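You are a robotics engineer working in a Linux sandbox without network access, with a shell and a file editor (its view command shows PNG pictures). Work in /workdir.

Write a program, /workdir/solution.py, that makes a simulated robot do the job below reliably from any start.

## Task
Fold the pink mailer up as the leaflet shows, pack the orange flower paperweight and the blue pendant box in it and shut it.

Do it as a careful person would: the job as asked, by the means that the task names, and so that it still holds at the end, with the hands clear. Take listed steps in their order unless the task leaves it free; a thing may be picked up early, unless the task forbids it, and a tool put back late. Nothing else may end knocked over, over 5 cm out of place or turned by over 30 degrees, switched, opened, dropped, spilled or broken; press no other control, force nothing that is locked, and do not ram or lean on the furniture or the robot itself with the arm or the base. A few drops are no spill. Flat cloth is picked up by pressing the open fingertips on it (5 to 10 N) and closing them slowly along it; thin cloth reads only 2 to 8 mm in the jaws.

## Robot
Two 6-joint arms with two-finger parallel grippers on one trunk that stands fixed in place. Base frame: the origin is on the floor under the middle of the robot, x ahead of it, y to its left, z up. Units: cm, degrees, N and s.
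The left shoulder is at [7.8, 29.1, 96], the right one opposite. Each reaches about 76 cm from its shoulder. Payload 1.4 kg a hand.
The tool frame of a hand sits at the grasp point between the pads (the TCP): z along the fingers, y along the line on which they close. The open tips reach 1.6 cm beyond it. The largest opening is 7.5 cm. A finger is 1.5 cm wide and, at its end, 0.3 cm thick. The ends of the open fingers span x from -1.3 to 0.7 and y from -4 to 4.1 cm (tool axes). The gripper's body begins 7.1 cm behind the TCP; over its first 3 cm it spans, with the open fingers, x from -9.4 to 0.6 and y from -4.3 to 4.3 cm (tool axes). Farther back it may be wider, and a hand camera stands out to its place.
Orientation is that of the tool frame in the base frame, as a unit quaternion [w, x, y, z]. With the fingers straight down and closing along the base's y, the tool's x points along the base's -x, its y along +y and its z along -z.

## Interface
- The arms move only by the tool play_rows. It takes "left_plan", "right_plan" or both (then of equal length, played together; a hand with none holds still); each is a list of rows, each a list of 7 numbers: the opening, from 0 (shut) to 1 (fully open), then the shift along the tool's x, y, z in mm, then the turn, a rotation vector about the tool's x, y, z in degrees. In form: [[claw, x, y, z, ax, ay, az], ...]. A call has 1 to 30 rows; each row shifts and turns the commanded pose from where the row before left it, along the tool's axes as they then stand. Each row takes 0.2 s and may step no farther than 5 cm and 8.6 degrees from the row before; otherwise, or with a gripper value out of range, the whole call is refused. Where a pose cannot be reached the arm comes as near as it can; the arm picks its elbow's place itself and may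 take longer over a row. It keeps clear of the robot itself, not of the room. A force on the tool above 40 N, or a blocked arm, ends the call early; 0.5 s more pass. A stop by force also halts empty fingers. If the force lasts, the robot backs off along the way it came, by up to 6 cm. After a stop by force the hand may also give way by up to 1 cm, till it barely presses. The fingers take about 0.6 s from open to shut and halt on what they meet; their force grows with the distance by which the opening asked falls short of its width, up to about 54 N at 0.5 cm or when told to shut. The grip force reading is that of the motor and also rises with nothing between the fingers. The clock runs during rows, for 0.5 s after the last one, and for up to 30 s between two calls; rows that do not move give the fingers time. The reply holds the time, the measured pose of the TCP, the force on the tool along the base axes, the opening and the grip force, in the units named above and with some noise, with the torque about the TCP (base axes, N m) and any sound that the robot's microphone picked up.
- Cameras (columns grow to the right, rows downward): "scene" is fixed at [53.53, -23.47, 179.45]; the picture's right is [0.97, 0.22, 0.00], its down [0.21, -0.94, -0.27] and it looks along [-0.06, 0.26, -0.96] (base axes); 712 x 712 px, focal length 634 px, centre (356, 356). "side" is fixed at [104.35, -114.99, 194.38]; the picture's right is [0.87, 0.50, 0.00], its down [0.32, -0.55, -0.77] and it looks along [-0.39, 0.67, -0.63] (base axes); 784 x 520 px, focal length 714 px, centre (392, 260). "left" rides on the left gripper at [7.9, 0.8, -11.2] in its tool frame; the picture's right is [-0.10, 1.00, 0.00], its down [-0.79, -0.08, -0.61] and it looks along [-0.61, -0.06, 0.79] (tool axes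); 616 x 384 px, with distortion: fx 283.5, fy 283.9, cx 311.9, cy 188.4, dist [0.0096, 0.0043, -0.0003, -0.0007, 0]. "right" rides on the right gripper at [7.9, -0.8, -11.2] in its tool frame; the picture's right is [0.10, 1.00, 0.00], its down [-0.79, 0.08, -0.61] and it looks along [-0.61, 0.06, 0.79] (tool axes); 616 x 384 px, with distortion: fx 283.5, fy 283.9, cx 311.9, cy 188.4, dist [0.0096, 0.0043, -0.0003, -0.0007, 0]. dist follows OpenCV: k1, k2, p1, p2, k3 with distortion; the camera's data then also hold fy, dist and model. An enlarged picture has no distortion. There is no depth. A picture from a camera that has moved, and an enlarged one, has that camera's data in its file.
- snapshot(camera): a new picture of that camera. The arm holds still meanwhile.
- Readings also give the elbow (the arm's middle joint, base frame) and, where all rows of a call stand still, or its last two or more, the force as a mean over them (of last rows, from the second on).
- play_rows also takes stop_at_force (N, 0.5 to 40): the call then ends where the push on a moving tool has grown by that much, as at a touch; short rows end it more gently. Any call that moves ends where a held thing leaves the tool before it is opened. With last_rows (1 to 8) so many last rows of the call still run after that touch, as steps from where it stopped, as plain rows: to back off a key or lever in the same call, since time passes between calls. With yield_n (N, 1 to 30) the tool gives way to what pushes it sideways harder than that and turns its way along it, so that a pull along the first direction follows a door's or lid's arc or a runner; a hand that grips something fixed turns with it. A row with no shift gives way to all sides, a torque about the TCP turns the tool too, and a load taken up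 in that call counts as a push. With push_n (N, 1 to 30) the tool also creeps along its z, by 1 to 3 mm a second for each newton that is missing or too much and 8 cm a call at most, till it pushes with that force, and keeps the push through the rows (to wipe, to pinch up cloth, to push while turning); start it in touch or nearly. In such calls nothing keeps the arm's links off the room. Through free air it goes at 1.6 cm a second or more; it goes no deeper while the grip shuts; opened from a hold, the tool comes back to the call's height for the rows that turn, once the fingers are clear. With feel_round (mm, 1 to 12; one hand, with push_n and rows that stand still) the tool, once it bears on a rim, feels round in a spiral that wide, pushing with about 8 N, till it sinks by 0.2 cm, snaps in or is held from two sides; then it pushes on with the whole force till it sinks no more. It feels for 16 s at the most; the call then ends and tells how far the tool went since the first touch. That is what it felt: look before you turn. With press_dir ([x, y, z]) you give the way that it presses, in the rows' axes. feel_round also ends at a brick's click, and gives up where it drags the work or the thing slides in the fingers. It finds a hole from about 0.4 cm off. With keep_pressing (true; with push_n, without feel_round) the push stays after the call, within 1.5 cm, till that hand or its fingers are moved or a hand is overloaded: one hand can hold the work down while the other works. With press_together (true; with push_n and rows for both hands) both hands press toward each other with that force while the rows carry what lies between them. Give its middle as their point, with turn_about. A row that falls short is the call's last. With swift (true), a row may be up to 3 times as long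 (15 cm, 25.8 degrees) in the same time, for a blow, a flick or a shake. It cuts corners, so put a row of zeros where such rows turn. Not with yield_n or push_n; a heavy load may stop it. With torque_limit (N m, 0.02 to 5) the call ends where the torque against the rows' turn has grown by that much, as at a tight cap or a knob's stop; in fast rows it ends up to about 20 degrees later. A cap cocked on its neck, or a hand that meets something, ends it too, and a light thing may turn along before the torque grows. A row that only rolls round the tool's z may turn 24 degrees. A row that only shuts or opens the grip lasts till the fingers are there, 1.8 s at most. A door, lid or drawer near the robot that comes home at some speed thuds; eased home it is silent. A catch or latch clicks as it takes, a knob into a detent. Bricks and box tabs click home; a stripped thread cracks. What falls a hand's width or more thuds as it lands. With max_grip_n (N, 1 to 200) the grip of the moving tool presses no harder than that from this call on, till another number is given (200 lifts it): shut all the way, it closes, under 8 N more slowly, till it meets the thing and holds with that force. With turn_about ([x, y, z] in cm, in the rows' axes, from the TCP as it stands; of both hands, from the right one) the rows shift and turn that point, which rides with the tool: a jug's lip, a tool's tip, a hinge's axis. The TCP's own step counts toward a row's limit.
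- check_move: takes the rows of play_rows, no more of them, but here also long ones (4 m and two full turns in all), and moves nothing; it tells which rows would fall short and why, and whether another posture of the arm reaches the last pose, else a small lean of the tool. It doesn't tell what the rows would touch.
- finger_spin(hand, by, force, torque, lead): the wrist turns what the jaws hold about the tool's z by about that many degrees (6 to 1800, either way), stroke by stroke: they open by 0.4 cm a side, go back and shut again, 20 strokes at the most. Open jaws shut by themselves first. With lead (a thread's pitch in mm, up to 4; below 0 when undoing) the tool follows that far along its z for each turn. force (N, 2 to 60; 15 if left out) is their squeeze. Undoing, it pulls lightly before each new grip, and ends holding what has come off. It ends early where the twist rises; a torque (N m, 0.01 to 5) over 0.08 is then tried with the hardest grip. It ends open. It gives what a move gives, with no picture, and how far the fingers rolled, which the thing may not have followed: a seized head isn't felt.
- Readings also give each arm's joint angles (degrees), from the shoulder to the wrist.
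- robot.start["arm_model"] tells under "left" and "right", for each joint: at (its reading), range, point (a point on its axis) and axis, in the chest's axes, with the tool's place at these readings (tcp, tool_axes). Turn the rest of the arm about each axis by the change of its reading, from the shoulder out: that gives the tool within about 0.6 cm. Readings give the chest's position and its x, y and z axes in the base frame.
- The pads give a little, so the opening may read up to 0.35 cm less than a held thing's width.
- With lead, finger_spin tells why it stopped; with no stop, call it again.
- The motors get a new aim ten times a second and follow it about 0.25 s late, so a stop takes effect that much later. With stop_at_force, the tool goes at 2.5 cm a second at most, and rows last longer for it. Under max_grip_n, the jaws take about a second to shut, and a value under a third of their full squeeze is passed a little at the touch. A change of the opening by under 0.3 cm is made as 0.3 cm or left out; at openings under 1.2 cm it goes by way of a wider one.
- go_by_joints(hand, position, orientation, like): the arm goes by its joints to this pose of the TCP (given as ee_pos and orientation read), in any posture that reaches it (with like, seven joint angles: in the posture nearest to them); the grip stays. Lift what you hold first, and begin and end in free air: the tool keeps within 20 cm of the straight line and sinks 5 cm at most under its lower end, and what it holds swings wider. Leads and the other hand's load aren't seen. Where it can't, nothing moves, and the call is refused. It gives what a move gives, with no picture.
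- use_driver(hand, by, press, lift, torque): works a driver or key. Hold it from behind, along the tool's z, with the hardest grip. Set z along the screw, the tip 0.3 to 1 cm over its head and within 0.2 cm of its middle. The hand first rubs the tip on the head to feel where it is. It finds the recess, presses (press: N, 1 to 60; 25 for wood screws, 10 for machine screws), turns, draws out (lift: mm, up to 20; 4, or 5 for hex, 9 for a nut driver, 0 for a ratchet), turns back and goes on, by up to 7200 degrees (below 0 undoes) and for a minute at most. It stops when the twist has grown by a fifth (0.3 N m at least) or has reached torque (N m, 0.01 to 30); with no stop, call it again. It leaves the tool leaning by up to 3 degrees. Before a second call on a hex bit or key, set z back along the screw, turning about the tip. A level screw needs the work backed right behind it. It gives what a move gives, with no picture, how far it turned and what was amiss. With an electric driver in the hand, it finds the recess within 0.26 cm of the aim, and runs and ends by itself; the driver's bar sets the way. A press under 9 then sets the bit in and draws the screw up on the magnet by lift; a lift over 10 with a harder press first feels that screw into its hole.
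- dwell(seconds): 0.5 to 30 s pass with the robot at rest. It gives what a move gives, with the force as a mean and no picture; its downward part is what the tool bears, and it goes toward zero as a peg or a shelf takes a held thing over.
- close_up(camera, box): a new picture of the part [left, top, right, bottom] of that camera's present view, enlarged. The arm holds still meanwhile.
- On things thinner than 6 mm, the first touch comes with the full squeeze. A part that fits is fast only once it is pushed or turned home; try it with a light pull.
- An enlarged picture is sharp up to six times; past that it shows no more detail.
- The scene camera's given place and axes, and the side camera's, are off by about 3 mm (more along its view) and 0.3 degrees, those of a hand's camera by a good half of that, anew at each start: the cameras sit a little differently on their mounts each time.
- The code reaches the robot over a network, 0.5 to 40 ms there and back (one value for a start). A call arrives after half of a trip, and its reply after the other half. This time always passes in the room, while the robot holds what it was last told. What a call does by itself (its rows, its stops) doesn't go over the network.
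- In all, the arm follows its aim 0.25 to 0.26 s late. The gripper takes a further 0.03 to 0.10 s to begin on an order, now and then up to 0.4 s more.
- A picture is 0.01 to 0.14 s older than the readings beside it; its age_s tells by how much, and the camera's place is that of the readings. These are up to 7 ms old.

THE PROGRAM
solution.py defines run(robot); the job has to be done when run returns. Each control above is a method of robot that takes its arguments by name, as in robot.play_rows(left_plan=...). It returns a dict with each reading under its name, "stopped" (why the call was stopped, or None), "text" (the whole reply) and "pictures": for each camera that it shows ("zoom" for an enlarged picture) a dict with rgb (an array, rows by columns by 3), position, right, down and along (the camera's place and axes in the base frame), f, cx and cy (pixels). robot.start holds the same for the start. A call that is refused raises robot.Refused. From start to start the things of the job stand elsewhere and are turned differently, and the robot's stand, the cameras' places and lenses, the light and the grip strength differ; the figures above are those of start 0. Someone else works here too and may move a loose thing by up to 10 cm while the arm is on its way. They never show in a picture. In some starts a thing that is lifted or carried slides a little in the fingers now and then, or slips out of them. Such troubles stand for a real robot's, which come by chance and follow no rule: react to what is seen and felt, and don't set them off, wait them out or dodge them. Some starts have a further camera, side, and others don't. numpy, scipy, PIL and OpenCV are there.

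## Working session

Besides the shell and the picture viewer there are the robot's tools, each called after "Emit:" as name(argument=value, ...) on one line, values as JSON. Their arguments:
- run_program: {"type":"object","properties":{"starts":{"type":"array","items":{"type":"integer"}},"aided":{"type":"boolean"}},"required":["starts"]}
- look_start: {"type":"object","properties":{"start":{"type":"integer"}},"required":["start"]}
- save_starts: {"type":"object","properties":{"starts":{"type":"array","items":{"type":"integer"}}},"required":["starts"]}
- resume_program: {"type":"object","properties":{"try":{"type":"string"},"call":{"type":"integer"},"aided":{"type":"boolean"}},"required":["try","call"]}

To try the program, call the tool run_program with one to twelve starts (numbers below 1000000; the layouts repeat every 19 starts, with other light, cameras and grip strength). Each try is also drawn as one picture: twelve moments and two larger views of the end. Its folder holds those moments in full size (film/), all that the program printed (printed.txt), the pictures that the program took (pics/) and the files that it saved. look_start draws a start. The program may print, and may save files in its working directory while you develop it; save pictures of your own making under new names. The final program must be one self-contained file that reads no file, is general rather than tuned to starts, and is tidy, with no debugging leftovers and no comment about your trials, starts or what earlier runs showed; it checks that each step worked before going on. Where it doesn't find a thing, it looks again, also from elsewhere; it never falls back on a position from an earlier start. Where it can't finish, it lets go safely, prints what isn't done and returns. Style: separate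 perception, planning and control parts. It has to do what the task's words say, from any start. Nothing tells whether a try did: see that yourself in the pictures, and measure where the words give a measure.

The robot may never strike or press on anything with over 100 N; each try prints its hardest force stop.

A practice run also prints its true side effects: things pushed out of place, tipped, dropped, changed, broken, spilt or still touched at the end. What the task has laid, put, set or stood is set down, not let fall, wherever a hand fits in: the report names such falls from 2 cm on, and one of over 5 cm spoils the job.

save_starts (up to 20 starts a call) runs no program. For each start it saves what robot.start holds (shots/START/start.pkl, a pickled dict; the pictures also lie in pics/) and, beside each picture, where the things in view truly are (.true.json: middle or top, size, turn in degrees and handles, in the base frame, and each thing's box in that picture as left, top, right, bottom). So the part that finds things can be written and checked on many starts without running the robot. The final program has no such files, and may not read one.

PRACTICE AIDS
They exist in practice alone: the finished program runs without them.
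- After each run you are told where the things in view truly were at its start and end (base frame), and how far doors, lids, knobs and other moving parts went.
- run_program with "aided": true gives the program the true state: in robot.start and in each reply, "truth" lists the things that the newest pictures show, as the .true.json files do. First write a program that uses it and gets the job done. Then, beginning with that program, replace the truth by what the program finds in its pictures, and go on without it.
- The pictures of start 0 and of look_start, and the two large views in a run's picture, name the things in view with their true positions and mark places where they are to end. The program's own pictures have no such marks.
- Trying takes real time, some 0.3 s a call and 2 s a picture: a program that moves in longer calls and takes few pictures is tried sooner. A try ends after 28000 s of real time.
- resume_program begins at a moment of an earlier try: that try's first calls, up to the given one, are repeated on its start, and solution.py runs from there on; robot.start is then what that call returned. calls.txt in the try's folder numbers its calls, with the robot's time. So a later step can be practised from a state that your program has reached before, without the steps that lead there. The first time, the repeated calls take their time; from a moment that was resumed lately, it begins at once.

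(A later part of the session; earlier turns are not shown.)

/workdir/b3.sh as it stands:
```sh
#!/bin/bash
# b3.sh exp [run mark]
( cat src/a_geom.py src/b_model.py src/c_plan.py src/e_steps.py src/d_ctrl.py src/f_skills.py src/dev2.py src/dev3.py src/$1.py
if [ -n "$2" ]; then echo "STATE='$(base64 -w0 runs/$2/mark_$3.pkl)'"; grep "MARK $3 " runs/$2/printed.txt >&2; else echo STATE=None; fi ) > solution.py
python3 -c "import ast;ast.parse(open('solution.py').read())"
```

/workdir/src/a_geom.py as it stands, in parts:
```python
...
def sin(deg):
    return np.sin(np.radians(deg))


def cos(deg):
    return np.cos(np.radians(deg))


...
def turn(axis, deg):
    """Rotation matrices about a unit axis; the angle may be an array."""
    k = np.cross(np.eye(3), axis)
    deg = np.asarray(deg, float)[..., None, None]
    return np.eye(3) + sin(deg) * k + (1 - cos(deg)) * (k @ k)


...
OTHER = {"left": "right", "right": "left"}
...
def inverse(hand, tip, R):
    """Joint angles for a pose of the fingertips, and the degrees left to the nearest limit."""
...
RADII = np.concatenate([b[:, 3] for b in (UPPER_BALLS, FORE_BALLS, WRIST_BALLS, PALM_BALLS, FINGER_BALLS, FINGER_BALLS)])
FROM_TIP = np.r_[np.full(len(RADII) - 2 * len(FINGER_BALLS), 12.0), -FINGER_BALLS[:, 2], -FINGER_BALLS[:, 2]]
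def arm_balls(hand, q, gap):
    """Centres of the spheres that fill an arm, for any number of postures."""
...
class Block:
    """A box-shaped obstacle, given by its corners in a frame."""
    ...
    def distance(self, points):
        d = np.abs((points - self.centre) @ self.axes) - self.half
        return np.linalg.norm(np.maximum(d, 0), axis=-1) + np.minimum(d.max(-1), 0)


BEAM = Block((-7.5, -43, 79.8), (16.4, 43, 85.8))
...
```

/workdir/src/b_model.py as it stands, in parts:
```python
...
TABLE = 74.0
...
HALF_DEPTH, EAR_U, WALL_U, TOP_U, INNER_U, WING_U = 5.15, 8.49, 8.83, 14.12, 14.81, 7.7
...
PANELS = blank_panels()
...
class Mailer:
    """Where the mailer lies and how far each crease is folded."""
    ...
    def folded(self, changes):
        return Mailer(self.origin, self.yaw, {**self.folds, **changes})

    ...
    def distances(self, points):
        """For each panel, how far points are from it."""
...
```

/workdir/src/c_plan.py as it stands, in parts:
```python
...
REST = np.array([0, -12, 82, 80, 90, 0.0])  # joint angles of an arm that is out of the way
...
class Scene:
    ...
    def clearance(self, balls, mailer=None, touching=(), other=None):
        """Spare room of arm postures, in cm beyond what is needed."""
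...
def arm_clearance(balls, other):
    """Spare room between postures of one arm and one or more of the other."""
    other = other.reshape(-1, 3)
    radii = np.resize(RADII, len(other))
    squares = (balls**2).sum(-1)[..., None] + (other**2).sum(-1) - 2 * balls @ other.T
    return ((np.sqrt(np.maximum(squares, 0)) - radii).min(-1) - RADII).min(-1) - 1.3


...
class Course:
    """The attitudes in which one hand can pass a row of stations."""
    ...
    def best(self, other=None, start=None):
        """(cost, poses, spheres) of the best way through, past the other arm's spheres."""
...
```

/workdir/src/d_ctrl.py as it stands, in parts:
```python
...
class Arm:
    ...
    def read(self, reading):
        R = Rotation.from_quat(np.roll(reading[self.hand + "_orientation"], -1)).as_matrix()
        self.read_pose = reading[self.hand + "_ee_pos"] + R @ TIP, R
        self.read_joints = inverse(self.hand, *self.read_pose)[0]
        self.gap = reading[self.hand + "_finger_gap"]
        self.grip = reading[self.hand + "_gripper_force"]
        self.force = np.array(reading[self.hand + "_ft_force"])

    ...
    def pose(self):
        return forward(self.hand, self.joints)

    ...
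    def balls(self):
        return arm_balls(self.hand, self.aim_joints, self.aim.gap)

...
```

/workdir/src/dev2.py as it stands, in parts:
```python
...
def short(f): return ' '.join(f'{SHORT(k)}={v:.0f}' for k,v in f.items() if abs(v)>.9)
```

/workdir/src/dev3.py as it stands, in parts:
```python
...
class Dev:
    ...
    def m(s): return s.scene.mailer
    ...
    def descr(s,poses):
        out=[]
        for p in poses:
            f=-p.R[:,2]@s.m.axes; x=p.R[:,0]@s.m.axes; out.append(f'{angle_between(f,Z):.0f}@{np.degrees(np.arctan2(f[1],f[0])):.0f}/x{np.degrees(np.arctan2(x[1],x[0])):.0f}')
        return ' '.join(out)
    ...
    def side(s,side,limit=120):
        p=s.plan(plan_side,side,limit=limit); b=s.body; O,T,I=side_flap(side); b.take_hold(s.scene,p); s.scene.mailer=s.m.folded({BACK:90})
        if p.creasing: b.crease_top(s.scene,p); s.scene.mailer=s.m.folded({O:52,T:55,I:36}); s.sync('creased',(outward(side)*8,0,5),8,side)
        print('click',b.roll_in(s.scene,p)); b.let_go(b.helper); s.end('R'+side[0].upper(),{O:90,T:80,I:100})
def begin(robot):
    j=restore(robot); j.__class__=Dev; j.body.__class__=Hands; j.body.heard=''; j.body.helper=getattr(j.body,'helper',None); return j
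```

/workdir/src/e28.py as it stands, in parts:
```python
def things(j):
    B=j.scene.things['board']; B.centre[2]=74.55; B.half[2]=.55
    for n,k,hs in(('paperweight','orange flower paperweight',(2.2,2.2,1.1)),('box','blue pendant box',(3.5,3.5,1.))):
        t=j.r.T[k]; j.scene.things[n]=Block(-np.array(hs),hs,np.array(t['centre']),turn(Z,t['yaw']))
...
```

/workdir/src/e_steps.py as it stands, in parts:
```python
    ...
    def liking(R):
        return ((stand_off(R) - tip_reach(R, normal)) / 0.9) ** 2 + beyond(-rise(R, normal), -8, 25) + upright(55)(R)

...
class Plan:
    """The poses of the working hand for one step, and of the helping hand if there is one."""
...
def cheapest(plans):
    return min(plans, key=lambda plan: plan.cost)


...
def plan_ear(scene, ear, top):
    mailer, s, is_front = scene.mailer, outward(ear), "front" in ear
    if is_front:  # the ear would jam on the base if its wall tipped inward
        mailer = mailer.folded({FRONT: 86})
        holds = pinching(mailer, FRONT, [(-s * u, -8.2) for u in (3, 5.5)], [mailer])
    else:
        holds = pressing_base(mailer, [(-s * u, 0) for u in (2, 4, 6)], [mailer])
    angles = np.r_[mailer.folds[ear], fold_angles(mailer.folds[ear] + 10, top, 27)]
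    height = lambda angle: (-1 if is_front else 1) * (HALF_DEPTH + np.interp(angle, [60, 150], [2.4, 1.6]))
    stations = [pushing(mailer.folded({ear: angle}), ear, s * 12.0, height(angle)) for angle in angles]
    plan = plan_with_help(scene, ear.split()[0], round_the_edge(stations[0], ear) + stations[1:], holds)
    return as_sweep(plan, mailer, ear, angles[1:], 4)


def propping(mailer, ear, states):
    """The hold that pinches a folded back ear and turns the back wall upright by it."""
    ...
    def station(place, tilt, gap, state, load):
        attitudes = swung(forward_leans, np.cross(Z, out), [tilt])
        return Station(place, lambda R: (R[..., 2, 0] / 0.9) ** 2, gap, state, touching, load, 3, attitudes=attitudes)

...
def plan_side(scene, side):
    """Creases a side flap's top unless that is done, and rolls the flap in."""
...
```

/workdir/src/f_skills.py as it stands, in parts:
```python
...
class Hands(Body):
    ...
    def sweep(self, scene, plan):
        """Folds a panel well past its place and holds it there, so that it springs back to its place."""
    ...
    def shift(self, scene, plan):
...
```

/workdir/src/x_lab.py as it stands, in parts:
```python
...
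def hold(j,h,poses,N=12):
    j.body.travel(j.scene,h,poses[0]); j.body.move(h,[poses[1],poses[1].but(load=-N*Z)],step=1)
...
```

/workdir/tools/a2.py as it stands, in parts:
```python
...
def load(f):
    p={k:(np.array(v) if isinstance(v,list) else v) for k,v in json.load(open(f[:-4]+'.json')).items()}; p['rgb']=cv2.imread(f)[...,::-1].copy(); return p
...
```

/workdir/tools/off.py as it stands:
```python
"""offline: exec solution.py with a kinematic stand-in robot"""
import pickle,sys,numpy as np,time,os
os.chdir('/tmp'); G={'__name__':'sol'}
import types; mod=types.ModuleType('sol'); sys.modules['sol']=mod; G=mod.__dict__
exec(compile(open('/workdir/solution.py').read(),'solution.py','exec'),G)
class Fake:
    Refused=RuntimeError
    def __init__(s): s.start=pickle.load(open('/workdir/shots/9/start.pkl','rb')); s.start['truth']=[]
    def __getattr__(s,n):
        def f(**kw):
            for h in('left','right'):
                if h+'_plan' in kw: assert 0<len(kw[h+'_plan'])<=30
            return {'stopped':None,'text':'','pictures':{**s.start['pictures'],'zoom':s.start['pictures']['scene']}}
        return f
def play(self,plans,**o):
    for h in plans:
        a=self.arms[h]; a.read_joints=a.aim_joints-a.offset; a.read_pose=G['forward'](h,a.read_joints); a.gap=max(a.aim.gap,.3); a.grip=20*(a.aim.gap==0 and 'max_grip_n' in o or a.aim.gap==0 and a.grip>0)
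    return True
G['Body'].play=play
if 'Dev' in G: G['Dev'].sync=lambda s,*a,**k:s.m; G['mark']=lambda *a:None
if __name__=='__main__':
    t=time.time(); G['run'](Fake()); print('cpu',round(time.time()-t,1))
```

```bash
cd /workdir && cat > tools/why.py <<'E'
"""offline helpers: from why import *"""
import sys,os; sys.path.insert(0,'/workdir/tools')
import off; G=off.G; globals().update({k:v for k,v in G.items() if not k.startswith('__')})
import numpy as np
NAMES=['upper']*4+['fore']*7+['wrist']*4+['palm']*11+['stalk']*3+['cam']+['finger%d'%i for i in range(15)]*2
def explain(scene,hand,pose,station,other=None):
    q,spare=inverse(hand,pose.tip,pose.R); balls=arm_balls(hand,q,station.gap); out=f'spare {spare:.0f} q {np.round(q)} like {float(station.liking(pose.R[None])[0]):.1f} room {float(scene.clearance(balls,station.mailer,station.touching)):.1f}'
    near=np.minimum(.12*FROM_TIP,1); best=[]
    D={'beam':BEAM.distance(balls)-2,'table':balls[:,2]-TABLE,**{k:b.distance(balls) for k,b in scene.things.items()}}
    for k,d in (station.mailer or scene.mailer).distances(balls).items(): D[k]=np.where(FROM_TIP<7,9,d) if k in station.touching else d
    for k,d in D.items():
        g=np.where(FROM_TIP<2,9,d-RADII); g[:2]=9; best.append((round(float(g.min()),1),k,NAMES[g.argmin()]))
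    out+=' '+str(sorted(best)[:2])
    if other is not None: out+=f' arms {float(arm_clearance(balls,other)):.1f}'
    return out
_log=[]
_pwh=G['plan_with_help']
def pwh(scene,hand,stations,holds,attitudes=None):
    p=_pwh(scene,hand,stations,holds,attitudes); p.stations=stations; return p
G['plan_with_help']=pwh
_pa=G['plan_alone']
def pa(scene,hand,stations,attitudes=None):
    p=_pa(scene,hand,stations,attitudes); p.stations=stations; return p
G['plan_alone']=pa
def why(scene,p):
    print('cost',round(p.cost,1),p.hand); other=None
    if p.hold:
        h=OTHER[p.hand]; o=p.hold_poses[-1]; other=arm_balls(h,inverse(h,o.tip,o.R)[0],o.gap)
        for s,o in zip(p.hold.stations,p.hold_poses): print('  hold',explain(scene,h,o,s))
    for s,o in zip(p.stations,p.poses): print('  work',explain(scene,p.hand,o,s,other))
def job(): return G['begin'](off.Fake())
E
cat > /tmp/t.py <<'E'
import sys; sys.path.insert(0,'/workdir/tools')
from why import *
j=job(); s=j.scene; s.mailer=s.mailer.folded({'left front ear':91,'right front ear':91,'left back ear':91})
why(s,plan_ear(s,'right back ear',152))
E
python3 /tmp/t.py
```

```text
cost 130.3 right
  hold spare 39 q [ 18.  26. 121.  16.  87.  50.] like 0.2 room 3.8 [(3.6, 'front wall', 'finger5'), (4.1, 'left back ear', 'finger10')]
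  hold spare 40 q [ 18.  30. 123.  11.  87.  50.] like 0.1 room 1.5 [(2.1, 'front wall', 'palm'), (2.1, 'left back ear', 'finger14')]
  work spare 20 q [17. 59. 74. 30. 44. -8.] like 4.2 room 0.2 [(1.2, 'board', 'palm'), (2.8, 'table', 'finger3')] arms 17.9
  work spare 20 q [20. 63. 73. 26. 45. -4.] like 4.2 room -1.8 [(-0.7, 'board', 'palm'), (0.8, 'table', 'finger3')] arms 16.6
  work spare 19 q [22. 64. 70. 24. 46. -1.] like 4.2 room 0.1 [(0.8, 'table', 'finger3'), (1.1, 'board', 'palm')] arms 14.5
  work spare 21 q [23. 60. 76. 23. 46. -0.] like 2.9 room 1.2 [(2.2, 'board', 'palm'), (2.2, 'table', 'finger3')] arms 14.0
  work spare 21 q [26. 56. 75. 30. 54. -0.] like 1.2 room 1.8 [(2.4, 'right lid wing', 'finger14'), (3.6, 'right outer wall', 'finger3')] arms 12.3
  work spare 19 q [30. 55. 71. 38. 62.  2.] like 0.4 room 2.0 [(2.6, 'right lid wing', 'palm'), (4.1, 'back wall', 'finger4')] arms 9.4
  work spare 21 q [36. 50. 76. 33. 77.  6.] like 0.2 room 4.0 [(4.1, 'right back ear', 'finger11'), (4.3, 'back wall', 'finger4')] arms 5.7
  work spare 20 q [38. 52. 74. 34. 78.  8.] like 0.2 room 4.2 [(3.7, 'right front ear', 'finger3'), (4.2, 'back wall', 'finger4')] arms 4.2
  work spare 18 q [39. 54. 70. 35. 78.  9.] like 0.2 room 3.7 [(3.7, 'back wall', 'finger4'), (3.8, 'lid', 'finger4')] arms 3.2
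  work spare 16 q [40. 58. 65. 36. 78. 10.] like 0.2 room 2.7 [(2.7, 'back wall', 'finger4'), (2.9, 'lid', 'finger4')] arms 2.8
```

```bash
cd /workdir && python3 - <<'E'
import json
for t in json.load(open('shots/9/pics/000_scene.true.json')) if isinstance(json.load(open('shots/9/pics/000_scene.true.json')),list) else json.load(open('shots/9/pics/000_scene.true.json')).get('things'):
    if 'mailer ' not in t['name'] or 'inside' in t['name']: print(t)
E
```

```text
{'name': 'pink mailer', 'centre': [41.8, 21.4, 74.1], 'size': [17.6, 10.3, 0.3], 'yaw': -86.0, 'tilt': 0, 'foot_top_z': [74.0, 74.3], 'box': [309, 230, 417, 354]}
{'name': 'orange flower paperweight', 'centre': [52.8, -17.4, 76.2], 'size': [4.4, 4.4, 2.2], 'yaw': -56.0, 'tilt': 0, 'foot_top_z': [75.1, 77.3], 'box': [284, 534, 316, 567]}
{'name': 'pink mailer inside', 'top': [42.2, 21.4, 74.3], 'size': [13.2, 7.6], 'yaw': -86.0}
{'name': 'blue pendant box', 'centre': [61.5, -11.5, 76.1], 'size': [5.0, 7.0, 2.0], 'yaw': -51.0, 'tilt': 0, 'foot_top_z': [75.1, 77.1], 'box': [347, 521, 403, 567]}
```

View /workdir/runs/065_start9/film.png

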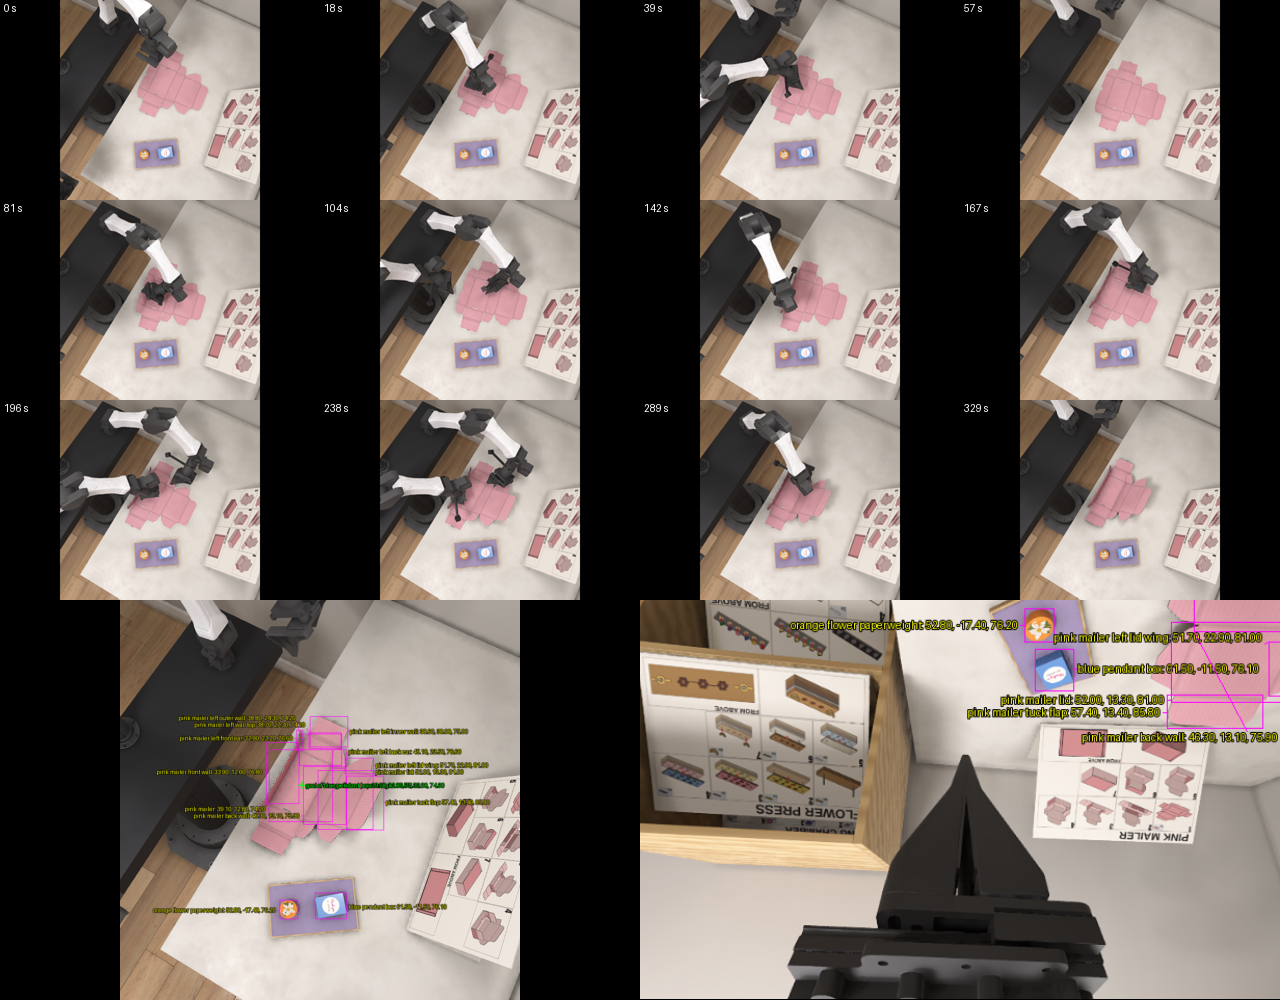

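```bash
cd /workdir && cat > src/e41.py <<'E'
def run(robot):
    j=begin(robot); b=j.body; print(j.m.origin,j.m.yaw)
    j.scene.things={'board':Block((-11,-6.5,0),(11,6.5,1.1),np.array([57,-14.5,74]),turn(Z,35)),'paperweight':Block((-2.2,-2.2,1.1),(2.2,2.2,3.3),np.array([52.8,-17.4,74])),'box':Block((-2.5,-3.5,1.1),(2.5,3.5,3.1),np.array([61.5,-11.5,74]),turn(Z,-51))}
    for ear in ('left front ear','right front ear','left back ear','right back ear'): j.sweep(plan_ear,ear,152)
    j.shift((42,17),-90)
    j.side('right'); j.side('left')
E
./b3.sh e41 065_start9 LRIW && python3 tools/off.py | grep -v TEXT
```

```text
[39.1 12.8 74. ] -88.0
plan_ear ('left front ear', 152) left 10.9 16@-120/x-30 16@-120/x-30 16@-150/x-31 16@180/x-31 | 40@-5/x3
plan_ear ('right front ear', 152) right 5.1 8@-45/x-120 8@-45/x-120 8@-0/x-120 16@-0/x-119 | 40@-175/x177
plan_ear ('left back ear', 152) left 11.0 32@162/x3 32@162/x3 16@180/x-0 | 24@-0/x-118
plan_ear ('right back ear', 152) right 121.1 48@-0/x-69 48@-0/x-69 24@-23/x-63 24@-23/x-63 | 16@-120/x-59MARK LRIW call 150 t 0
Traceback (most recent call last):
  File "/workdir/tools/off.py", line 22, in <module>
    t=time.time(); G['run'](Fake()); print('cpu',round(time.time()-t,1))
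                   ~~~~~~~~^^^^^^^^
  File "solution.py", line 1164, in run
    for ear in ('left front ear','right front ear','left back ear','right back ear'): j.sweep(plan_ear,ear,152)
                                                                                      ~~~~~~~^^^^^^^^^^^^^^^^^^
  File "solution.py", line 1151, in sweep
    def sweep(s,f,*a,**k): p=s.plan(f,*a,**k); s.body.sweep(s.scene,p); s.end(SHORT(p.panel),{p.panel:.6*a[-1]})
                             ~~~~~~^^^^^^^^^^
  File "solution.py", line 1144, in plan
    p=f(s.scene,*a); print(f.__name__,a if f is not plan_shift else '',p.hand,round(p.cost,1),s.descr(p.poses[::3]),'|',s.descr(p.hold_poses[-1:]) if p.hold else ''); assert p.cost<limit; return p
                                                                                                                                                                              ^^^^^^^^^^^^
AssertionError
```

```bash
cd /workdir && python3 - <<'E'
s=open('src/e41.py').read()
s=s.replace("""    for ear in ('left front ear','right front ear','left back ear','right back ear'): j.sweep(plan_ear,ear,152)
    j.shift((42,17),-90)
""","""    for ear in ('left front ear','right front ear','left back ear'): j.sweep(plan_ear,ear,152)
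    j.shift((41,18),-90); j.sweep(plan_ear,'right back ear',152)
""")
open('src/e41.py','w').write(s)
E
./b3.sh e41 065_start9 LRIW && python3 tools/off.py | grep -v TEXT
```

```text
[39.1 12.8 74. ] -88.0
plan_ear ('left front ear', 152) left 10.9 16@-120/x-30 16@-120/x-30 16@-150/x-31 16@180/x-31 | 40@-5/x3
plan_ear ('right front ear', 152) right 5.1 8@-45/x-120 8@-45/x-120 8@-0/x-120 16@-0/x-119 | 40@-175/x177
plan_ear ('left back ear', 152) left 11.0 32@162/x3 32@162/x3 16@180/x-0 | 24@-0/x-118
plan_shift  left 0.4 3@-90/x180 3@-91/x179 | 
plan_ear ('right back ear', 152) right 119.8 56@-0/x-72 56@-0/x-72 40@-15/x-68 40@-15/x-68 | 8@-90/x-60MARK LRIW call 150 t 0
Traceback (most recent call last):
  File "/workdir/tools/off.py", line 22, in <module>
    t=time.time(); G['run'](Fake()); print('cpu',round(time.time()-t,1))
                   ~~~~~~~~^^^^^^^^
  File "solution.py", line 1165, in run
    j.shift((41,18),-90); j.sweep(plan_ear,'right back ear',152)
                          ~~~~~~~^^^^^^^^^^^^^^^^^^^^^^^^^^^^^^^
  File "solution.py", line 1151, in sweep
    def sweep(s,f,*a,**k): p=s.plan(f,*a,**k); s.body.sweep(s.scene,p); s.end(SHORT(p.panel),{p.panel:.6*a[-1]})
                             ~~~~~~^^^^^^^^^^
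  File "solution.py", line 1144, in plan
    p=f(s.scene,*a); print(f.__name__,a if f is not plan_shift else '',p.hand,round(p.cost,1),s.descr(p.poses[::3]),'|',s.descr(p.hold_poses[-1:]) if p.hold else ''); assert p.cost<limit; return p
                                                                                                                                                                              ^^^^^^^^^^^^
AssertionError
```

```bash
cd /workdir && cat > /tmp/t.py <<'E'
import sys; sys.path.insert(0,'/workdir/tools')
from why import *
j=job(); s=j.scene; s.things={}; s.mailer=Mailer((41,18),-90,s.mailer.folds).folded({'left front ear':91,'right front ear':91,'left back ear':91})
print(short(s.mailer.folds))
why(s,plan_ear(s,'right back ear',152))
E
python3 /tmp/t.py
```

```text
FW=87 BW=42 RFE=91 RIW=19 LFE=91 LBE=91 LIW=20
cost 118.8 right
  hold spare 34 q [ 12.  32. 109.  30.  92.  42.] like 0.0 room 4.0 [(4.0, 'front wall', 'finger5'), (4.2, 'left back ear', 'finger13')]
  hold spare 35 q [ 12.  36. 111.  26.  92.  42.] like 0.0 room 1.6 [(2.2, 'left back ear', 'palm'), (2.4, 'table', 'finger3')]
  work spare 20 q [20. 64. 73. 17. 39.  3.] like 3.6 room 2.4 [(2.2, 'table', 'finger3'), (3.3, 'right inner wall', 'finger3')] arms 16.6
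  work spare 18 q [23. 67. 69. 14. 40.  7.] like 3.6 room -1.7 [(0.5, 'table', 'finger3'), (2.5, 'right back ear', 'finger4')] arms 15.4
  work spare 17 q [25. 69. 66. 13. 41. 10.] like 3.6 room 0.7 [(0.5, 'table', 'finger3'), (2.6, 'right lid wing', 'finger10')] arms 13.6
  work spare 19 q [25. 65. 72. 11. 42. 10.] like 2.5 room 2.1 [(2.0, 'table', 'finger3'), (2.4, 'right outer wall', 'finger3')] arms 12.3
  work spare 19 q [28. 61. 71. 21. 49.  9.] like 1.0 room 2.6 [(3.1, 'right lid wing', 'finger10'), (3.4, 'right outer wall', 'finger3')] arms 10.9
  work spare 23 q [34. 53. 80. 15. 65. 11.] like 0.6 room 4.2 [(4.1, 'right lid wing', 'finger4'), (4.4, 'right back ear', 'finger11')] arms 8.2
  work spare 22 q [36. 52. 79. 15. 66. 13.] like 0.5 room 4.1 [(4.4, 'right lid wing', 'finger4'), (4.5, 'back wall', 'finger4')] arms 6.7
  work spare 21 q [37. 54. 77. 16. 67. 14.] like 0.5 room 3.7 [(3.8, 'right front ear', 'finger3'), (4.1, 'back wall', 'finger4')] arms 5.3
  work spare 20 q [38. 57. 73. 17. 67. 15.] like 0.5 room 3.0 [(3.5, 'back wall', 'finger4'), (3.6, 'right lid wing', 'palm')] arms 4.2
  work spare 18 q [39. 60. 68. 18. 68. 16.] like 0.5 room 2.0 [(2.5, 'back wall', 'finger4'), (2.6, 'right lid wing', 'palm')] arms 3.6
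```

```bash
cd /workdir && python3 - <<'E'
s=open('src/e_steps.py').read()
s=s.replace("""    height = lambda angle: (-1 if is_front else 1) * (HALF_DEPTH + np.interp(angle, [60, 150], [2.4, 1.6]))
""","""    wall = mailer.folds[PANELS[ear][0]]
    first = np.clip((0.8 + 1.9 * cos(wall)) / max(sin(wall), 0.1), 2.4, 3.6)
    height = lambda angle: (-1 if is_front else 1) * (HALF_DEPTH + np.interp(angle, [0, 60, 150], [first, 2.4, 1.6]))
""")
open('src/e_steps.py','w').write(s)
E
./b3.sh e41 065_start9 LRIW && python3 tools/off.py | grep -v TEXT
```

```text
[39.1 12.8 74. ] -88.0
plan_ear ('left front ear', 152) left 10.9 16@-120/x-30 16@-120/x-30 16@-150/x-31 16@180/x-31 | 40@-5/x3
plan_ear ('right front ear', 152) right 5.1 8@-45/x-120 8@-45/x-120 8@-0/x-120 16@-0/x-119 | 40@-175/x177
plan_ear ('left back ear', 152) left 11.0 32@162/x3 32@162/x3 16@180/x-0 | 24@-0/x-118
plan_shift  left 0.4 3@-90/x180 3@-91/x179 | 
plan_ear ('right back ear', 152) right 25.5 56@-0/x-72 56@-0/x-72 40@-15/x-68 40@-15/x-68 | 8@-90/x-60
plan_side ('right',) right 325.3 42@0/x-90 45@0/x-90 75@-6/x-96 83@-6/x-96 50@-50/x-114 47@-54/x-111 36@-85/x-93 38@-106/x-81 | MARK LRIW call 150 t 0
Traceback (most recent call last):
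  File "/workdir/tools/off.py", line 22, in <module>
    t=time.time(); G['run'](Fake()); print('cpu',round(time.time()-t,1))
                   ~~~~~~~~^^^^^^^^
  File "solution.py", line 1168, in run
    j.side('right'); j.side('left')
    ~~~~~~^^^^^^^^^
  File "solution.py", line 1158, in side
    p=s.plan(plan_side,side,limit=limit); b=s.body; O,T,I=side_flap(side); b.take_hold(s.scene,p); s.scene.mailer=s.m.folded({BACK:90})
  File "solution.py", line 1146, in plan
    p=f(s.scene,*a); print(f.__name__,a if f is not plan_shift else '',p.hand,round(p.cost,1),s.descr(p.poses[::3]),'|',s.descr(p.hold_poses[-1:]) if p.hold else ''); assert p.cost<limit; return p
                                                                                                                                                                              ^^^^^^^^^^^^
AssertionError
```

```bash
cd /workdir && cat > /tmp/t.py <<'E'
import sys; sys.path.insert(0,'/workdir/tools')
from why import *
j=job(); s=j.scene; s.things={}; 
f={**s.mailer.folds,'left front ear':91,'right front ear':91,'left back ear':91,'right back ear':91}
s.mailer=Mailer((41,18),-90,f)
p=plan_side(s,'right'); why(s,p)
h=propping(s.mailer,'left back ear',[]); c=Course(s,'left',h.stations,h.attitudes); cost,poses,_=c.best(); print(cost)
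for st,o in zip(h.stations,poses): print(explain(s,'left',o,st))
E
python3 /tmp/t.py; cat src/e32.py src/e33.py | head -70
```

```text
cost 324.7 right
  work spare 34 q [ 21.  42. 109.   7.  53.  34.] like 0.1 room 5.1 [(3.9, 'table', 'finger3'), (8.0, 'right inner wall', 'finger11')]
  work spare 34 q [ 21.  46. 109.   3.  54.  35.] like 0.1 room 2.8 [(1.5, 'table', 'finger3'), (6.1, 'right inner wall', 'finger11')]
  work spare 33 q [ 25.  47. 106.   2.  55.  39.] like 0.1 room 2.8 [(1.5, 'table', 'finger3'), (4.4, 'right inner wall', 'finger11')]
  work spare 33 q [ 26.  43. 106.   2.  53.  42.] like 0.1 room 3.9 [(4.0, 'right inner wall', 'finger11'), (4.6, 'table', 'finger3')]
  work spare 35 q [ 26.  43. 110. -10.  46.  47.] like 0.1 room 4.7 [(4.7, 'right inner wall', 'finger11'), (6.4, 'right lid wing', 'finger7')]
  work spare 36 q [ 28.  45. 113. -28.  41.  58.] like 0.1 room 5.5 [(4.6, 'right lid wing', 'finger7'), (5.9, 'right inner wall', 'finger11')]
  work spare 35 q [ 30.  52. 112. -50.  39.  70.] like 0.1 room 3.4 [(2.9, 'right lid wing', 'finger10'), (4.6, 'front wall', 'finger3')]
  work spare 27 q [ 32.  59. 108. -61.  39.  77.] like 0.1 room 1.5 [(1.8, 'right lid wing', 'finger10'), (4.0, 'front wall', 'finger5')]
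  work spare 19 q [ 32.  63. 107. -69.  39.  81.] like 0.1 room 1.5 [(1.9, 'right lid wing', 'finger13'), (3.3, 'table', 'palm')]
  work spare 18 q [ 32.  64. 107. -70.  38.  81.] like 0.1 room 2.1 [(2.3, 'right lid wing', 'finger10'), (2.7, 'table', 'palm')]
  work spare 25 q [ 32.  63. 107. -63.  39.  78.] like 0.1 room 1.9 [(2.3, 'right lid wing', 'finger10'), (2.5, 'table', 'palm')]
  work spare 39 q [ 43.  31. 121. -22.  92.  55.] like 0.3 room 5.0 [(4.7, 'right lid wing', 'finger7'), (5.0, 'beam', 'cam')]
  work spare 37 q [ 46.  38. 117. -25.  94.  56.] like 0.3 room 3.1 [(3.4, 'table', 'finger3'), (3.7, 'right inner wall', 'finger11')]
  work spare 36 q [ 47.  38. 113. -21.  95.  58.] like 0.3 room 2.8 [(3.4, 'lid', 'finger14'), (3.6, 'right lid wing', 'palm')]
  work spare 35 q [ 48.  39. 111. -20.  96.  58.] like 0.3 room 2.3 [(2.9, 'tuck flap', 'finger14'), (3.1, 'lid', 'finger14')]
  work spare 34 q [ 49.  40. 108. -14.  99.  56.] like 0.3 room 2.3 [(2.8, 'lid', 'finger14'), (3.0, 'right lid wing', 'finger14')]
  work spare 30 q [ 53.  43.  99.  -2. 110.  53.] like 0.4 room 1.9 [(2.5, 'front wall', 'finger8'), (2.7, 'lid', 'finger14')]
  work spare 25 q [ 54.  48.  87.  15. 113.  51.] like 0.4 room 1.6 [(2.1, 'front wall', 'finger8'), (2.1, 'lid', 'finger14')]
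  work spare 23 q [ 55.  52.  81.  22. 117.  50.] like 0.4 room 1.6 [(1.8, 'front wall', 'finger8'), (2.1, 'lid', 'finger14')]
  work spare 21 q [ 55.  54.  76.  27. 119.  49.] like 0.4 room 1.6 [(1.7, 'front wall', 'finger8'), (2.1, 'lid', 'finger14')]
  work spare 22 q [ 55.  53.  78.  27. 119.  49.] like 0.4 room 1.6 [(1.8, 'front wall', 'finger8'), (2.1, 'lid', 'finger14')]
  work spare 13 q [ 57.  64.  56.  48. 126.  49.] like 0.4 room 1.4 [(1.5, 'front wall', 'finger8'), (2.1, 'lid', 'finger14')]
2.7842781497781184
spare 21 q [ 5. 44. 76. 60. 90.  5.] like 0.0 room 5.0 [(5.5, 'tuck flap', 'finger14'), (5.7, 'lid', 'finger14')]
spare 22 q [ 5. 48. 80. 52. 90.  5.] like 0.0 room 1.5 [(2.1, 'lid', 'finger14'), (2.2, 'left lid wing', 'finger14')]
spare 34 q [  5.  31. 109.  22.  92.   5.] like 0.0 room 1.5 [(2.1, 'left lid wing', 'finger14'), (2.1, 'lid', 'finger14')]
spare 42 q [  6.  22. 133.  -9.  94.   5.] like 0.0 room 1.5 [(2.1, 'left lid wing', 'finger14'), (2.1, 'lid', 'finger14')]
spare 23 q [  8.  25. 152. -48.  96.   5.] like 0.0 room 0.9 [(1.3, 'left front ear', 'finger11'), (1.7, 'front wall', 'palm')]
def crease_stations(m,side,v=-1.5,r=1.3):
    s=1 if side=='right' else -1; out=m.way(s,0); ax=np.cross(out,Z); O,T,I=(side+x for x in(' outer wall',' wall top',' inner wall')); TT=(O,T,I,side+' front ear',side+' back ear')
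    A=np.array([turn(m.way(1,0),l)@np.c_[np.cross(y,-Z),y,-Z] for l in range(-20,45,5) for y in(out,-out)])
    yo=lambda R,n:R[...,1]*np.sign(R[...,1]@n)[...,None]; lk=lambda R:(R[...,2,0]/.9)**2; g=3.6
    low=lambda u,z:lambda R:m.at(s*u,v)+Z*(z+tip_reach(R,Z))[:,None]-yo(R,out)*g/2
    st=[Station(low(u,z),lk,g,touching=(I,) if z<1 else (),steady=30,turned=turn(ax,-42)) for u,z in((21.3,2.5),(21,.15),(18.4,.15))]
    for o,t,i,gg,rr in ((12,6,30,g,2.6),(27,5,28,g,r),(45,4,24,0,r),(68,4,22,0,r),(90,4,22,0,r),(90,25,20,0,r),(90,45,10,0,r),(90,70,-15,0,r)):
        mm=m.folded({O:o,T:t,I:i}); n=mm.facing(I); P=mm.on(I,s*(INNER_U+rr),v)+n*max(gg/2-CARD/2,0)
        st.append(Station(P,lk,gg,mm,TT,steady=30,turned=turn(ax,o+t+i-90)))
    return st,A
def crease(j,h,log=True):
    b=j.body; m=j.m; hh=OTHER[h]; s=-SIDE[h]; O,T,I=(h+x for x in(' outer wall',' wall top',' inner wall')); arm=b.arms[h]
    def note(t):
        j.zoom(h,m.at(s*8,0,5),5); mm=true_mailer(j.r); o,ax=mm.frames()[I]; L=(arm.tip-o)@ax
        print('  ',t,[j.r.T[x]['now'] for x in(O,T,I)],'r %.2f off %.2f'%(L[0]*s-INNER_U,L[2]),j.loc(h),'F',arm.force@m.axes,((mm.origin-m.origin)@m.axes)[:2],mm.yaw-m.yaw)
    st,A=crease_stations(m,h); hp,wp=pair2(j,h,st,press_options(j,[m.at(-s*u,v,.15) for u,v in((5,-1),(6.5,-1),(3,-1))],[m]),A,limit=150)
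    hold(j,hh,hp,24); b.travel(j.scene,h,wp[0]); b.move(h,wp[1:3],step=1); x=np.zeros(3)
    for p in wp[3:5]: x,n=servo(j,h,p,x,step=1,swing=4,tries=2)
    note('under'); p=wp[4]; n=st[4].mailer.facing(I)
    both(j,h,[p.but(-n*k*1.65,gap=3.6*(1-k),load=x) for k in(.25,.5,.75,1,1,1,1)],hh,1,max_grip_n=35); note('shut')
    both(j,h,[q.but(load=x) for q in wp[5:8]],hh,1,step=1,swing=4); note('up')
    for q,F,a in((wp[8],8,10),(wp[8],13,20),(wp[9],13,30),(wp[9],17,45),(wp[9],21,55),(wp[10],25,65),(wp[10],29,75)):
        both(j,h,[q.but(load=F*m.way(-s*cos(a),0,-sin(a)))],hh,.8); note((F,a))
    b.wait(8); both(j,h,[wp[9],wp[7],wp[6]],hh,1,step=1,swing=5); p=wp[6]; b.move(h,[p.but(gap=4)]*3+[p.but(-6*p.R[:,2],gap=4)],max_grip_n=200)
    unhold(j,hh); j.scene.mailer=m.folded({O:52,T:40,I:0}); b.rest(j.scene,h); b.rest(j.scene,hh); j.look('creased')
def run(robot):
    j=begin(robot); b=j.body; j.snap('scene'); shift_by_wall(j,'left',(42,17),-90); b.rest(j.scene,'left'); j.look('shift'); mark(j,'S2')
    crease(j,'right'); mark(j,'C')
def prop_option(j,ear,states):
    m=j.m; K='back wall'; s=1 if 'right' in ear else -1; k0=m.folds[K]; m=m.folded({ear:90}); g=lambda mm:mm.on(ear,s*11.1,7.6); T=(ear,ear.replace('back','front')); U=m.way(1,0)
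    A=np.array([turn(U,l)@np.c_[np.cross(y,-Z),y,-Z] for l in range(-20,31,4) for y in(U,-U)]); up=lambda a:turn(U,a-k0)
    st=[Station(lambda R:g(m)-4.5*R[...,2],ANY,3,touching=T),Station(g(m),ANY,3,touching=T,steady=50)]
    st+=[Station(g(m.folded({K:min(a,93)})),ANY,.3,m.folded({K:min(a,90)}),T,-f*Z,50,up(a)) for a,f in(((k0+75)/2,6),(75,12),(93,15))]
    return st+[Station(g(m.folded({K:92})),ANY,.3,mm,T,-15*Z,50,up(93)) for mm in states],A
def iron_stations(m,side,v=-1):
    s=1 if side=='right' else -1; out=m.way(s,0); ax=np.cross(out,Z); O,T,I=(side+x for x in(' outer wall',' wall top',' inner wall')); TT=(O,T,I,side+' front ear',side+' back ear')
    A=lambda lean:np.array([turn(Z,w)@turn(ax,-lean)@np.c_[np.cross(y,-Z),y,-Z] for w in range(-36,37,6) for y in(out,-out)]); lk=lambda R:(R[...,0]@out/.4)**2
    S=lambda P,lean,mm,t=TT,k=3:Station(P,lk,0,mm,t,steady=k,attitudes=A(lean))
    st=[S(m.at(s*u,v,z+.2),42,m,TT if z<1 else ()) for u,z in((21.3,2.5),(21,.15),(18.4,.15))]
    for o,t,i,r,lean in((12,8,36,2.8,45),(32,8,38,2.7,55),(55,8,36,2.6,65),(78,7,33,2.6,75),(90,10,45,2.4,80),(90,12,58,2.2,83)):
        mm=m.folded({O:o,T:t,I:i}); n=-mm.facing(I); st.append(S(lambda R,P=mm.on(I,s*(INNER_U+r),v),n=n:P+n*(CARD/2+tip_reach(R,n))[...,None],lean,mm))
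    st+=[S(m.at(s*7.1,v,6.6),83,m.folded({O:90,T:17,I:75})),S(m.at(s*6.8,v,5.9),80,m.folded({O:90,T:90,I:40}))]
    return st,None
def noter(j,h):
    s=-SIDE[h]; m=j.m; O,T,I=(h+x for x in(' outer wall',' wall top',' inner wall'))
    def note(t,hand=h,cam=h):
        j.zoom(cam,m.at(s*8,0,5),6); mm=true_mailer(j.r); arm=j.body.arms[hand]
        print('  ',t,[j.r.T[x]['now'] for x in(O,T,I)],j.loc(hand),'F',arm.force@m.axes,((mm.origin-m.origin)@m.axes)[:2],mm.yaw-m.yaw)
    return note
def run(robot):
    j=begin(robot); b=j.body; j.snap('scene'); shift_by_wall(j,'left',(42,17),-90); b.rest(j.scene,'left'); j.look('shift'); mark(j,'S2')
    h='right'; hh='left'; s=1; K='back wall'; m=j.m.folded({K:90})
    st,A=iron_stations(m,h); hp,wp=pair2(j,h,st,[prop_option(j,hh+' back ear',[st[-1].mailer])],A,limit=150)
    clamp(j,hh,hp,2,28); b.move(hh,[p.but(gap=0) for p in hp[2:5]],step=.6,swing=3); j.scene.mailer=m; j.look('propped'); d=j.m.origin-m.origin; wp=[p.but(d) for p in wp]
    b.travel(j.scene,h,wp[0]); b.move(h,wp[1:3],step=1); arm=b.arms[h]; x=np.zeros(3); note=noter(j,h)
    for k,p in enumerate(wp[3:-1]): x,n=servo(j,h,p,x,step=1,swing=4,tries=2,most=5)
    j.wp=wp; j.hp=hp; note('over'); mark(j,'UP'); p=wp[-2]
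    for F,a in((6,3),(12,6),(18,9),(24,10),(28,8)):
        both(j,h,[p.but(load=m.way(-s*a,0,-F))],hh,.7); note((F,a))
    both(j,h,[wp[-1].but(load=m.way(-s*3,0,-26))],hh,.7); note('flat'); j.zoom('side',m.at(8,0,5),8) if 'side' in j.cams else 0; mark(j,'PR')
```

```bash
cd /workdir && cat >> tools/why.py <<'E'
def pwh(scene,hand,stations,holds,attitudes=None):
    work=Course(scene,hand,stations,attitudes); cost,poses,free=work.best(); plans=[]
    for rank,hold in enumerate(holds):
        helper=Course(scene,OTHER[hand],hold.stations,hold.attitudes); balls=helper.best(free[::max(1,len(free)//4)],REST)[2]
        wc,poses,balls=work.best(balls[-1],REST); hc,hp,_=helper.best(balls,REST); plans.append(Plan(wc+hc+rank,hand,poses,hold,hp))
    p=cheapest(plans); p.stations=stations; return p
G['plan_with_help']=pwh
E
cat > /tmp/t.py <<'E'
import sys; sys.path.insert(0,'/workdir/tools')
from why import *
j=job(); s=j.scene; s.things={}; 
f={**s.mailer.folds,'left front ear':91,'right front ear':91,'left back ear':91,'right back ear':91}
s.mailer=Mailer((41,18),-90,f)
p=plan_side(s,'right'); why(s,p); print(j.descr(p.hold_poses)); print(j.descr(p.poses))
E
python3 /tmp/t.py
```

```text
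cost 550.6 right
  hold spare 21 q [ 5. 44. 76. 60. 90.  5.] like 0.0 room 5.0 [(5.5, 'tuck flap', 'finger14'), (5.7, 'lid', 'finger14')]
  hold spare 22 q [ 5. 48. 80. 52. 90.  5.] like 0.0 room 1.5 [(2.1, 'lid', 'finger14'), (2.2, 'left lid wing', 'finger14')]
  hold spare 32 q [  5.  34. 104.  29.  91.   5.] like 0.0 room 0.7 [(1.3, 'left lid wing', 'finger14'), (1.3, 'lid', 'finger14')]
  hold spare 42 q [  6.  22. 133.  -9.  94.   5.] like 0.0 room 1.5 [(2.1, 'left lid wing', 'finger14'), (2.1, 'lid', 'finger14')]
  hold spare 23 q [  8.  25. 152. -48.  96.   5.] like 0.0 room 0.9 [(1.3, 'left front ear', 'finger11'), (1.7, 'front wall', 'palm')]
  hold spare 23 q [  8.  25. 152. -48.  96.   5.] like 0.0 room 0.9 [(1.3, 'left front ear', 'finger11'), (1.7, 'front wall', 'palm')]
  hold spare 23 q [  8.  25. 152. -48.  96.   5.] like 0.0 room 0.9 [(1.3, 'left front ear', 'finger11'), (1.7, 'front wall', 'palm')]
  hold spare 23 q [  8.  25. 152. -48.  96.   5.] like 0.0 room 0.9 [(1.3, 'left front ear', 'finger11'), (1.7, 'front wall', 'palm')]
  work spare 32 q [ 21.  45. 103.  15.  51.  27.] like 0.0 room 5.1 [(3.9, 'table', 'finger3'), (8.0, 'right inner wall', 'finger11')] arms 24.0
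  work spare 32 q [ 21.  48. 103.  11.  51.  27.] like 0.0 room 2.8 [(1.5, 'table', 'finger3'), (6.0, 'right inner wall', 'finger11')] arms 24.3
  work spare 31 q [ 24.  50. 101.   9.  52.  31.] like 0.0 room 2.8 [(1.5, 'table', 'finger3'), (4.4, 'right inner wall', 'finger11')] arms 21.8
  work spare 31 q [ 26.  46. 100.  10.  50.  34.] like 0.0 room 3.9 [(4.0, 'right inner wall', 'finger11'), (4.7, 'table', 'finger3')] arms 19.2
  work spare 32 q [ 26.  45. 104.  -0.  42.  40.] like 0.0 room 4.6 [(4.7, 'right inner wall', 'finger11'), (5.9, 'right lid wing', 'finger7')] arms 17.1
  work spare 33 q [ 27.  47. 106. -17.  36.  50.] like 0.0 room 4.8 [(4.1, 'right lid wing', 'finger7'), (5.8, 'right inner wall', 'finger12')] arms 14.4
  work spare 35 q [ 30.  52. 112. -50.  39.  70.] like 0.1 room 3.4 [(2.9, 'right lid wing', 'finger10'), (4.6, 'front wall', 'finger3')] arms 11.4
  work spare 27 q [ 32.  59. 108. -61.  39.  77.] like 0.1 room 1.5 [(1.8, 'right lid wing', 'finger10'), (4.0, 'front wall', 'finger5')] arms 9.6
  work spare 19 q [ 32.  63. 107. -69.  39.  81.] like 0.1 room 1.5 [(1.9, 'right lid wing', 'finger13'), (3.3, 'table', 'palm')] arms 9.4
  work spare 18 q [ 32.  64. 107. -70.  38.  81.] like 0.1 room 2.1 [(2.3, 'right lid wing', 'finger10'), (2.7, 'table', 'palm')] arms 9.8
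  work spare 25 q [ 32.  63. 107. -63.  39.  78.] like 0.1 room 1.9 [(2.3, 'right lid wing', 'finger10'), (2.5, 'table', 'palm')] arms 9.7
  work spare 39 q [ 43.  31. 121. -22.  92.  55.] like 0.3 room 5.0 [(4.7, 'right lid wing', 'finger7'), (5.0, 'beam', 'cam')] arms 10.4
  work spare 37 q [ 46.  38. 117. -25.  94.  56.] like 0.3 room 3.1 [(3.4, 'table', 'finger3'), (3.7, 'right inner wall', 'finger11')] arms 8.7
  work spare 36 q [ 47.  38. 113. -21.  95.  58.] like 0.3 room 2.8 [(3.4, 'lid', 'finger14'), (3.6, 'right lid wing', 'palm')] arms 6.8
  work spare 35 q [ 48.  39. 111. -20.  96.  58.] like 0.3 room 2.3 [(2.9, 'tuck flap', 'finger14'), (3.1, 'lid', 'finger14')] arms 5.6
  work spare 34 q [ 49.  40. 108. -14.  99.  56.] like 0.3 room 2.3 [(2.8, 'lid', 'finger14'), (3.0, 'right lid wing', 'finger14')] arms 7.3
  work spare 30 q [ 53.  43.  99.  -2. 110.  53.] like 0.4 room 1.9 [(2.5, 'front wall', 'finger8'), (2.7, 'lid', 'finger14')] arms 6.7
  work spare 25 q [ 54.  48.  87.  15. 113.  51.] like 0.4 room 1.6 [(2.1, 'front wall', 'finger8'), (2.1, 'lid', 'finger14')] arms 4.5
  work spare 23 q [ 55.  52.  81.  22. 117.  50.] like 0.4 room 1.6 [(1.8, 'front wall', 'finger8'), (2.1, 'lid', 'finger14')] arms 2.8
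  work spare 21 q [ 55.  54.  76.  27. 119.  49.] like 0.4 room 1.6 [(1.7, 'front wall', 'finger8'), (2.1, 'lid', 'finger14')] arms 1.8
  work spare 22 q [ 55.  53.  78.  27. 119.  49.] like 0.4 room 1.6 [(1.8, 'front wall', 'finger8'), (2.1, 'lid', 'finger14')] arms 2.3
  work spare 8 q [ 56.  69.  44.  58. 121.  50.] like 0.3 room 0.3 [(0.9, 'lid', 'finger14'), (1.0, 'right lid wing', 'finger14')] arms -1.1
0@0/x-90 0@0/x-90 13@-90/x-90 34@-90/x-90 51@-90/x-90 51@-90/x-90 51@-90/x-90 51@-90/x-90
42@0/x-90 42@0/x-90 42@0/x-90 45@0/x-90 55@0/x-90 65@0/x-90 75@-6/x-96 80@-6/x-96 83@-6/x-96 83@-6/x-96 80@-6/x-96 50@-50/x-114 50@-50/x-114 50@-50/x-114 50@-50/x-114 47@-54/x-111 43@-67/x-105 37@-77/x-97 36@-85/x-93 36@-90/x-90 36@-90/x-90 32@-110/x-83
```

```bash
cd /workdir && cat > /tmp/t.py <<'E'
import sys,time; sys.path.insert(0,'/workdir/tools')
from why import *
j=job(); s=j.scene; s.things={}; 
f={**s.mailer.folds,'left front ear':91,'right front ear':91,'left back ear':91,'right back ear':91}
t=time.time()
for yaw in (-105,-90,-75,-60,-45):
  print('yaw',yaw)
  for x in (36,41,46):
    row=[]
    for y in (-12,-6,0,6,12,18):
        s.mailer=Mailer((x,y),yaw,f); row.append(plan_side(s,'right').cost)
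    print(x,np.round(row),flush=True)
print(time.time()-t)
E
python3 /tmp/t.py
```

```text
yaw -105
36 [1138.  978.  654.  670.  660.  515.]
41 [450. 487. 451. 451. 657. 342.]
46 [398. 436. 471. 629. 593. 368.]
yaw -90
36 [690. 440. 788. 424. 403. 698.]
41 [524. 334. 609. 338. 327. 551.]
46 [503. 312. 439. 274. 494. 490.]
yaw -75
36 [748. 747. 708. 735. 636. 338.]
41 [641. 617. 580. 300. 501. 228.]
46 [621. 542. 452. 421. 393. 377.]
yaw -60
36 [495. 531. 539. 565. 771. 662.]
41 [466. 496. 708. 685. 574. 428.]
46 [1115.  973.  649.  584.  492.  533.]
yaw -45
36 [1821.  791.  704.  427.  423.  666.]
41 [3126. 2825. 1341. 1229. 1374. 2063.]
46 [3492. 3323. 3094. 3069. 3540. 3424.]
20.326167106628418
```

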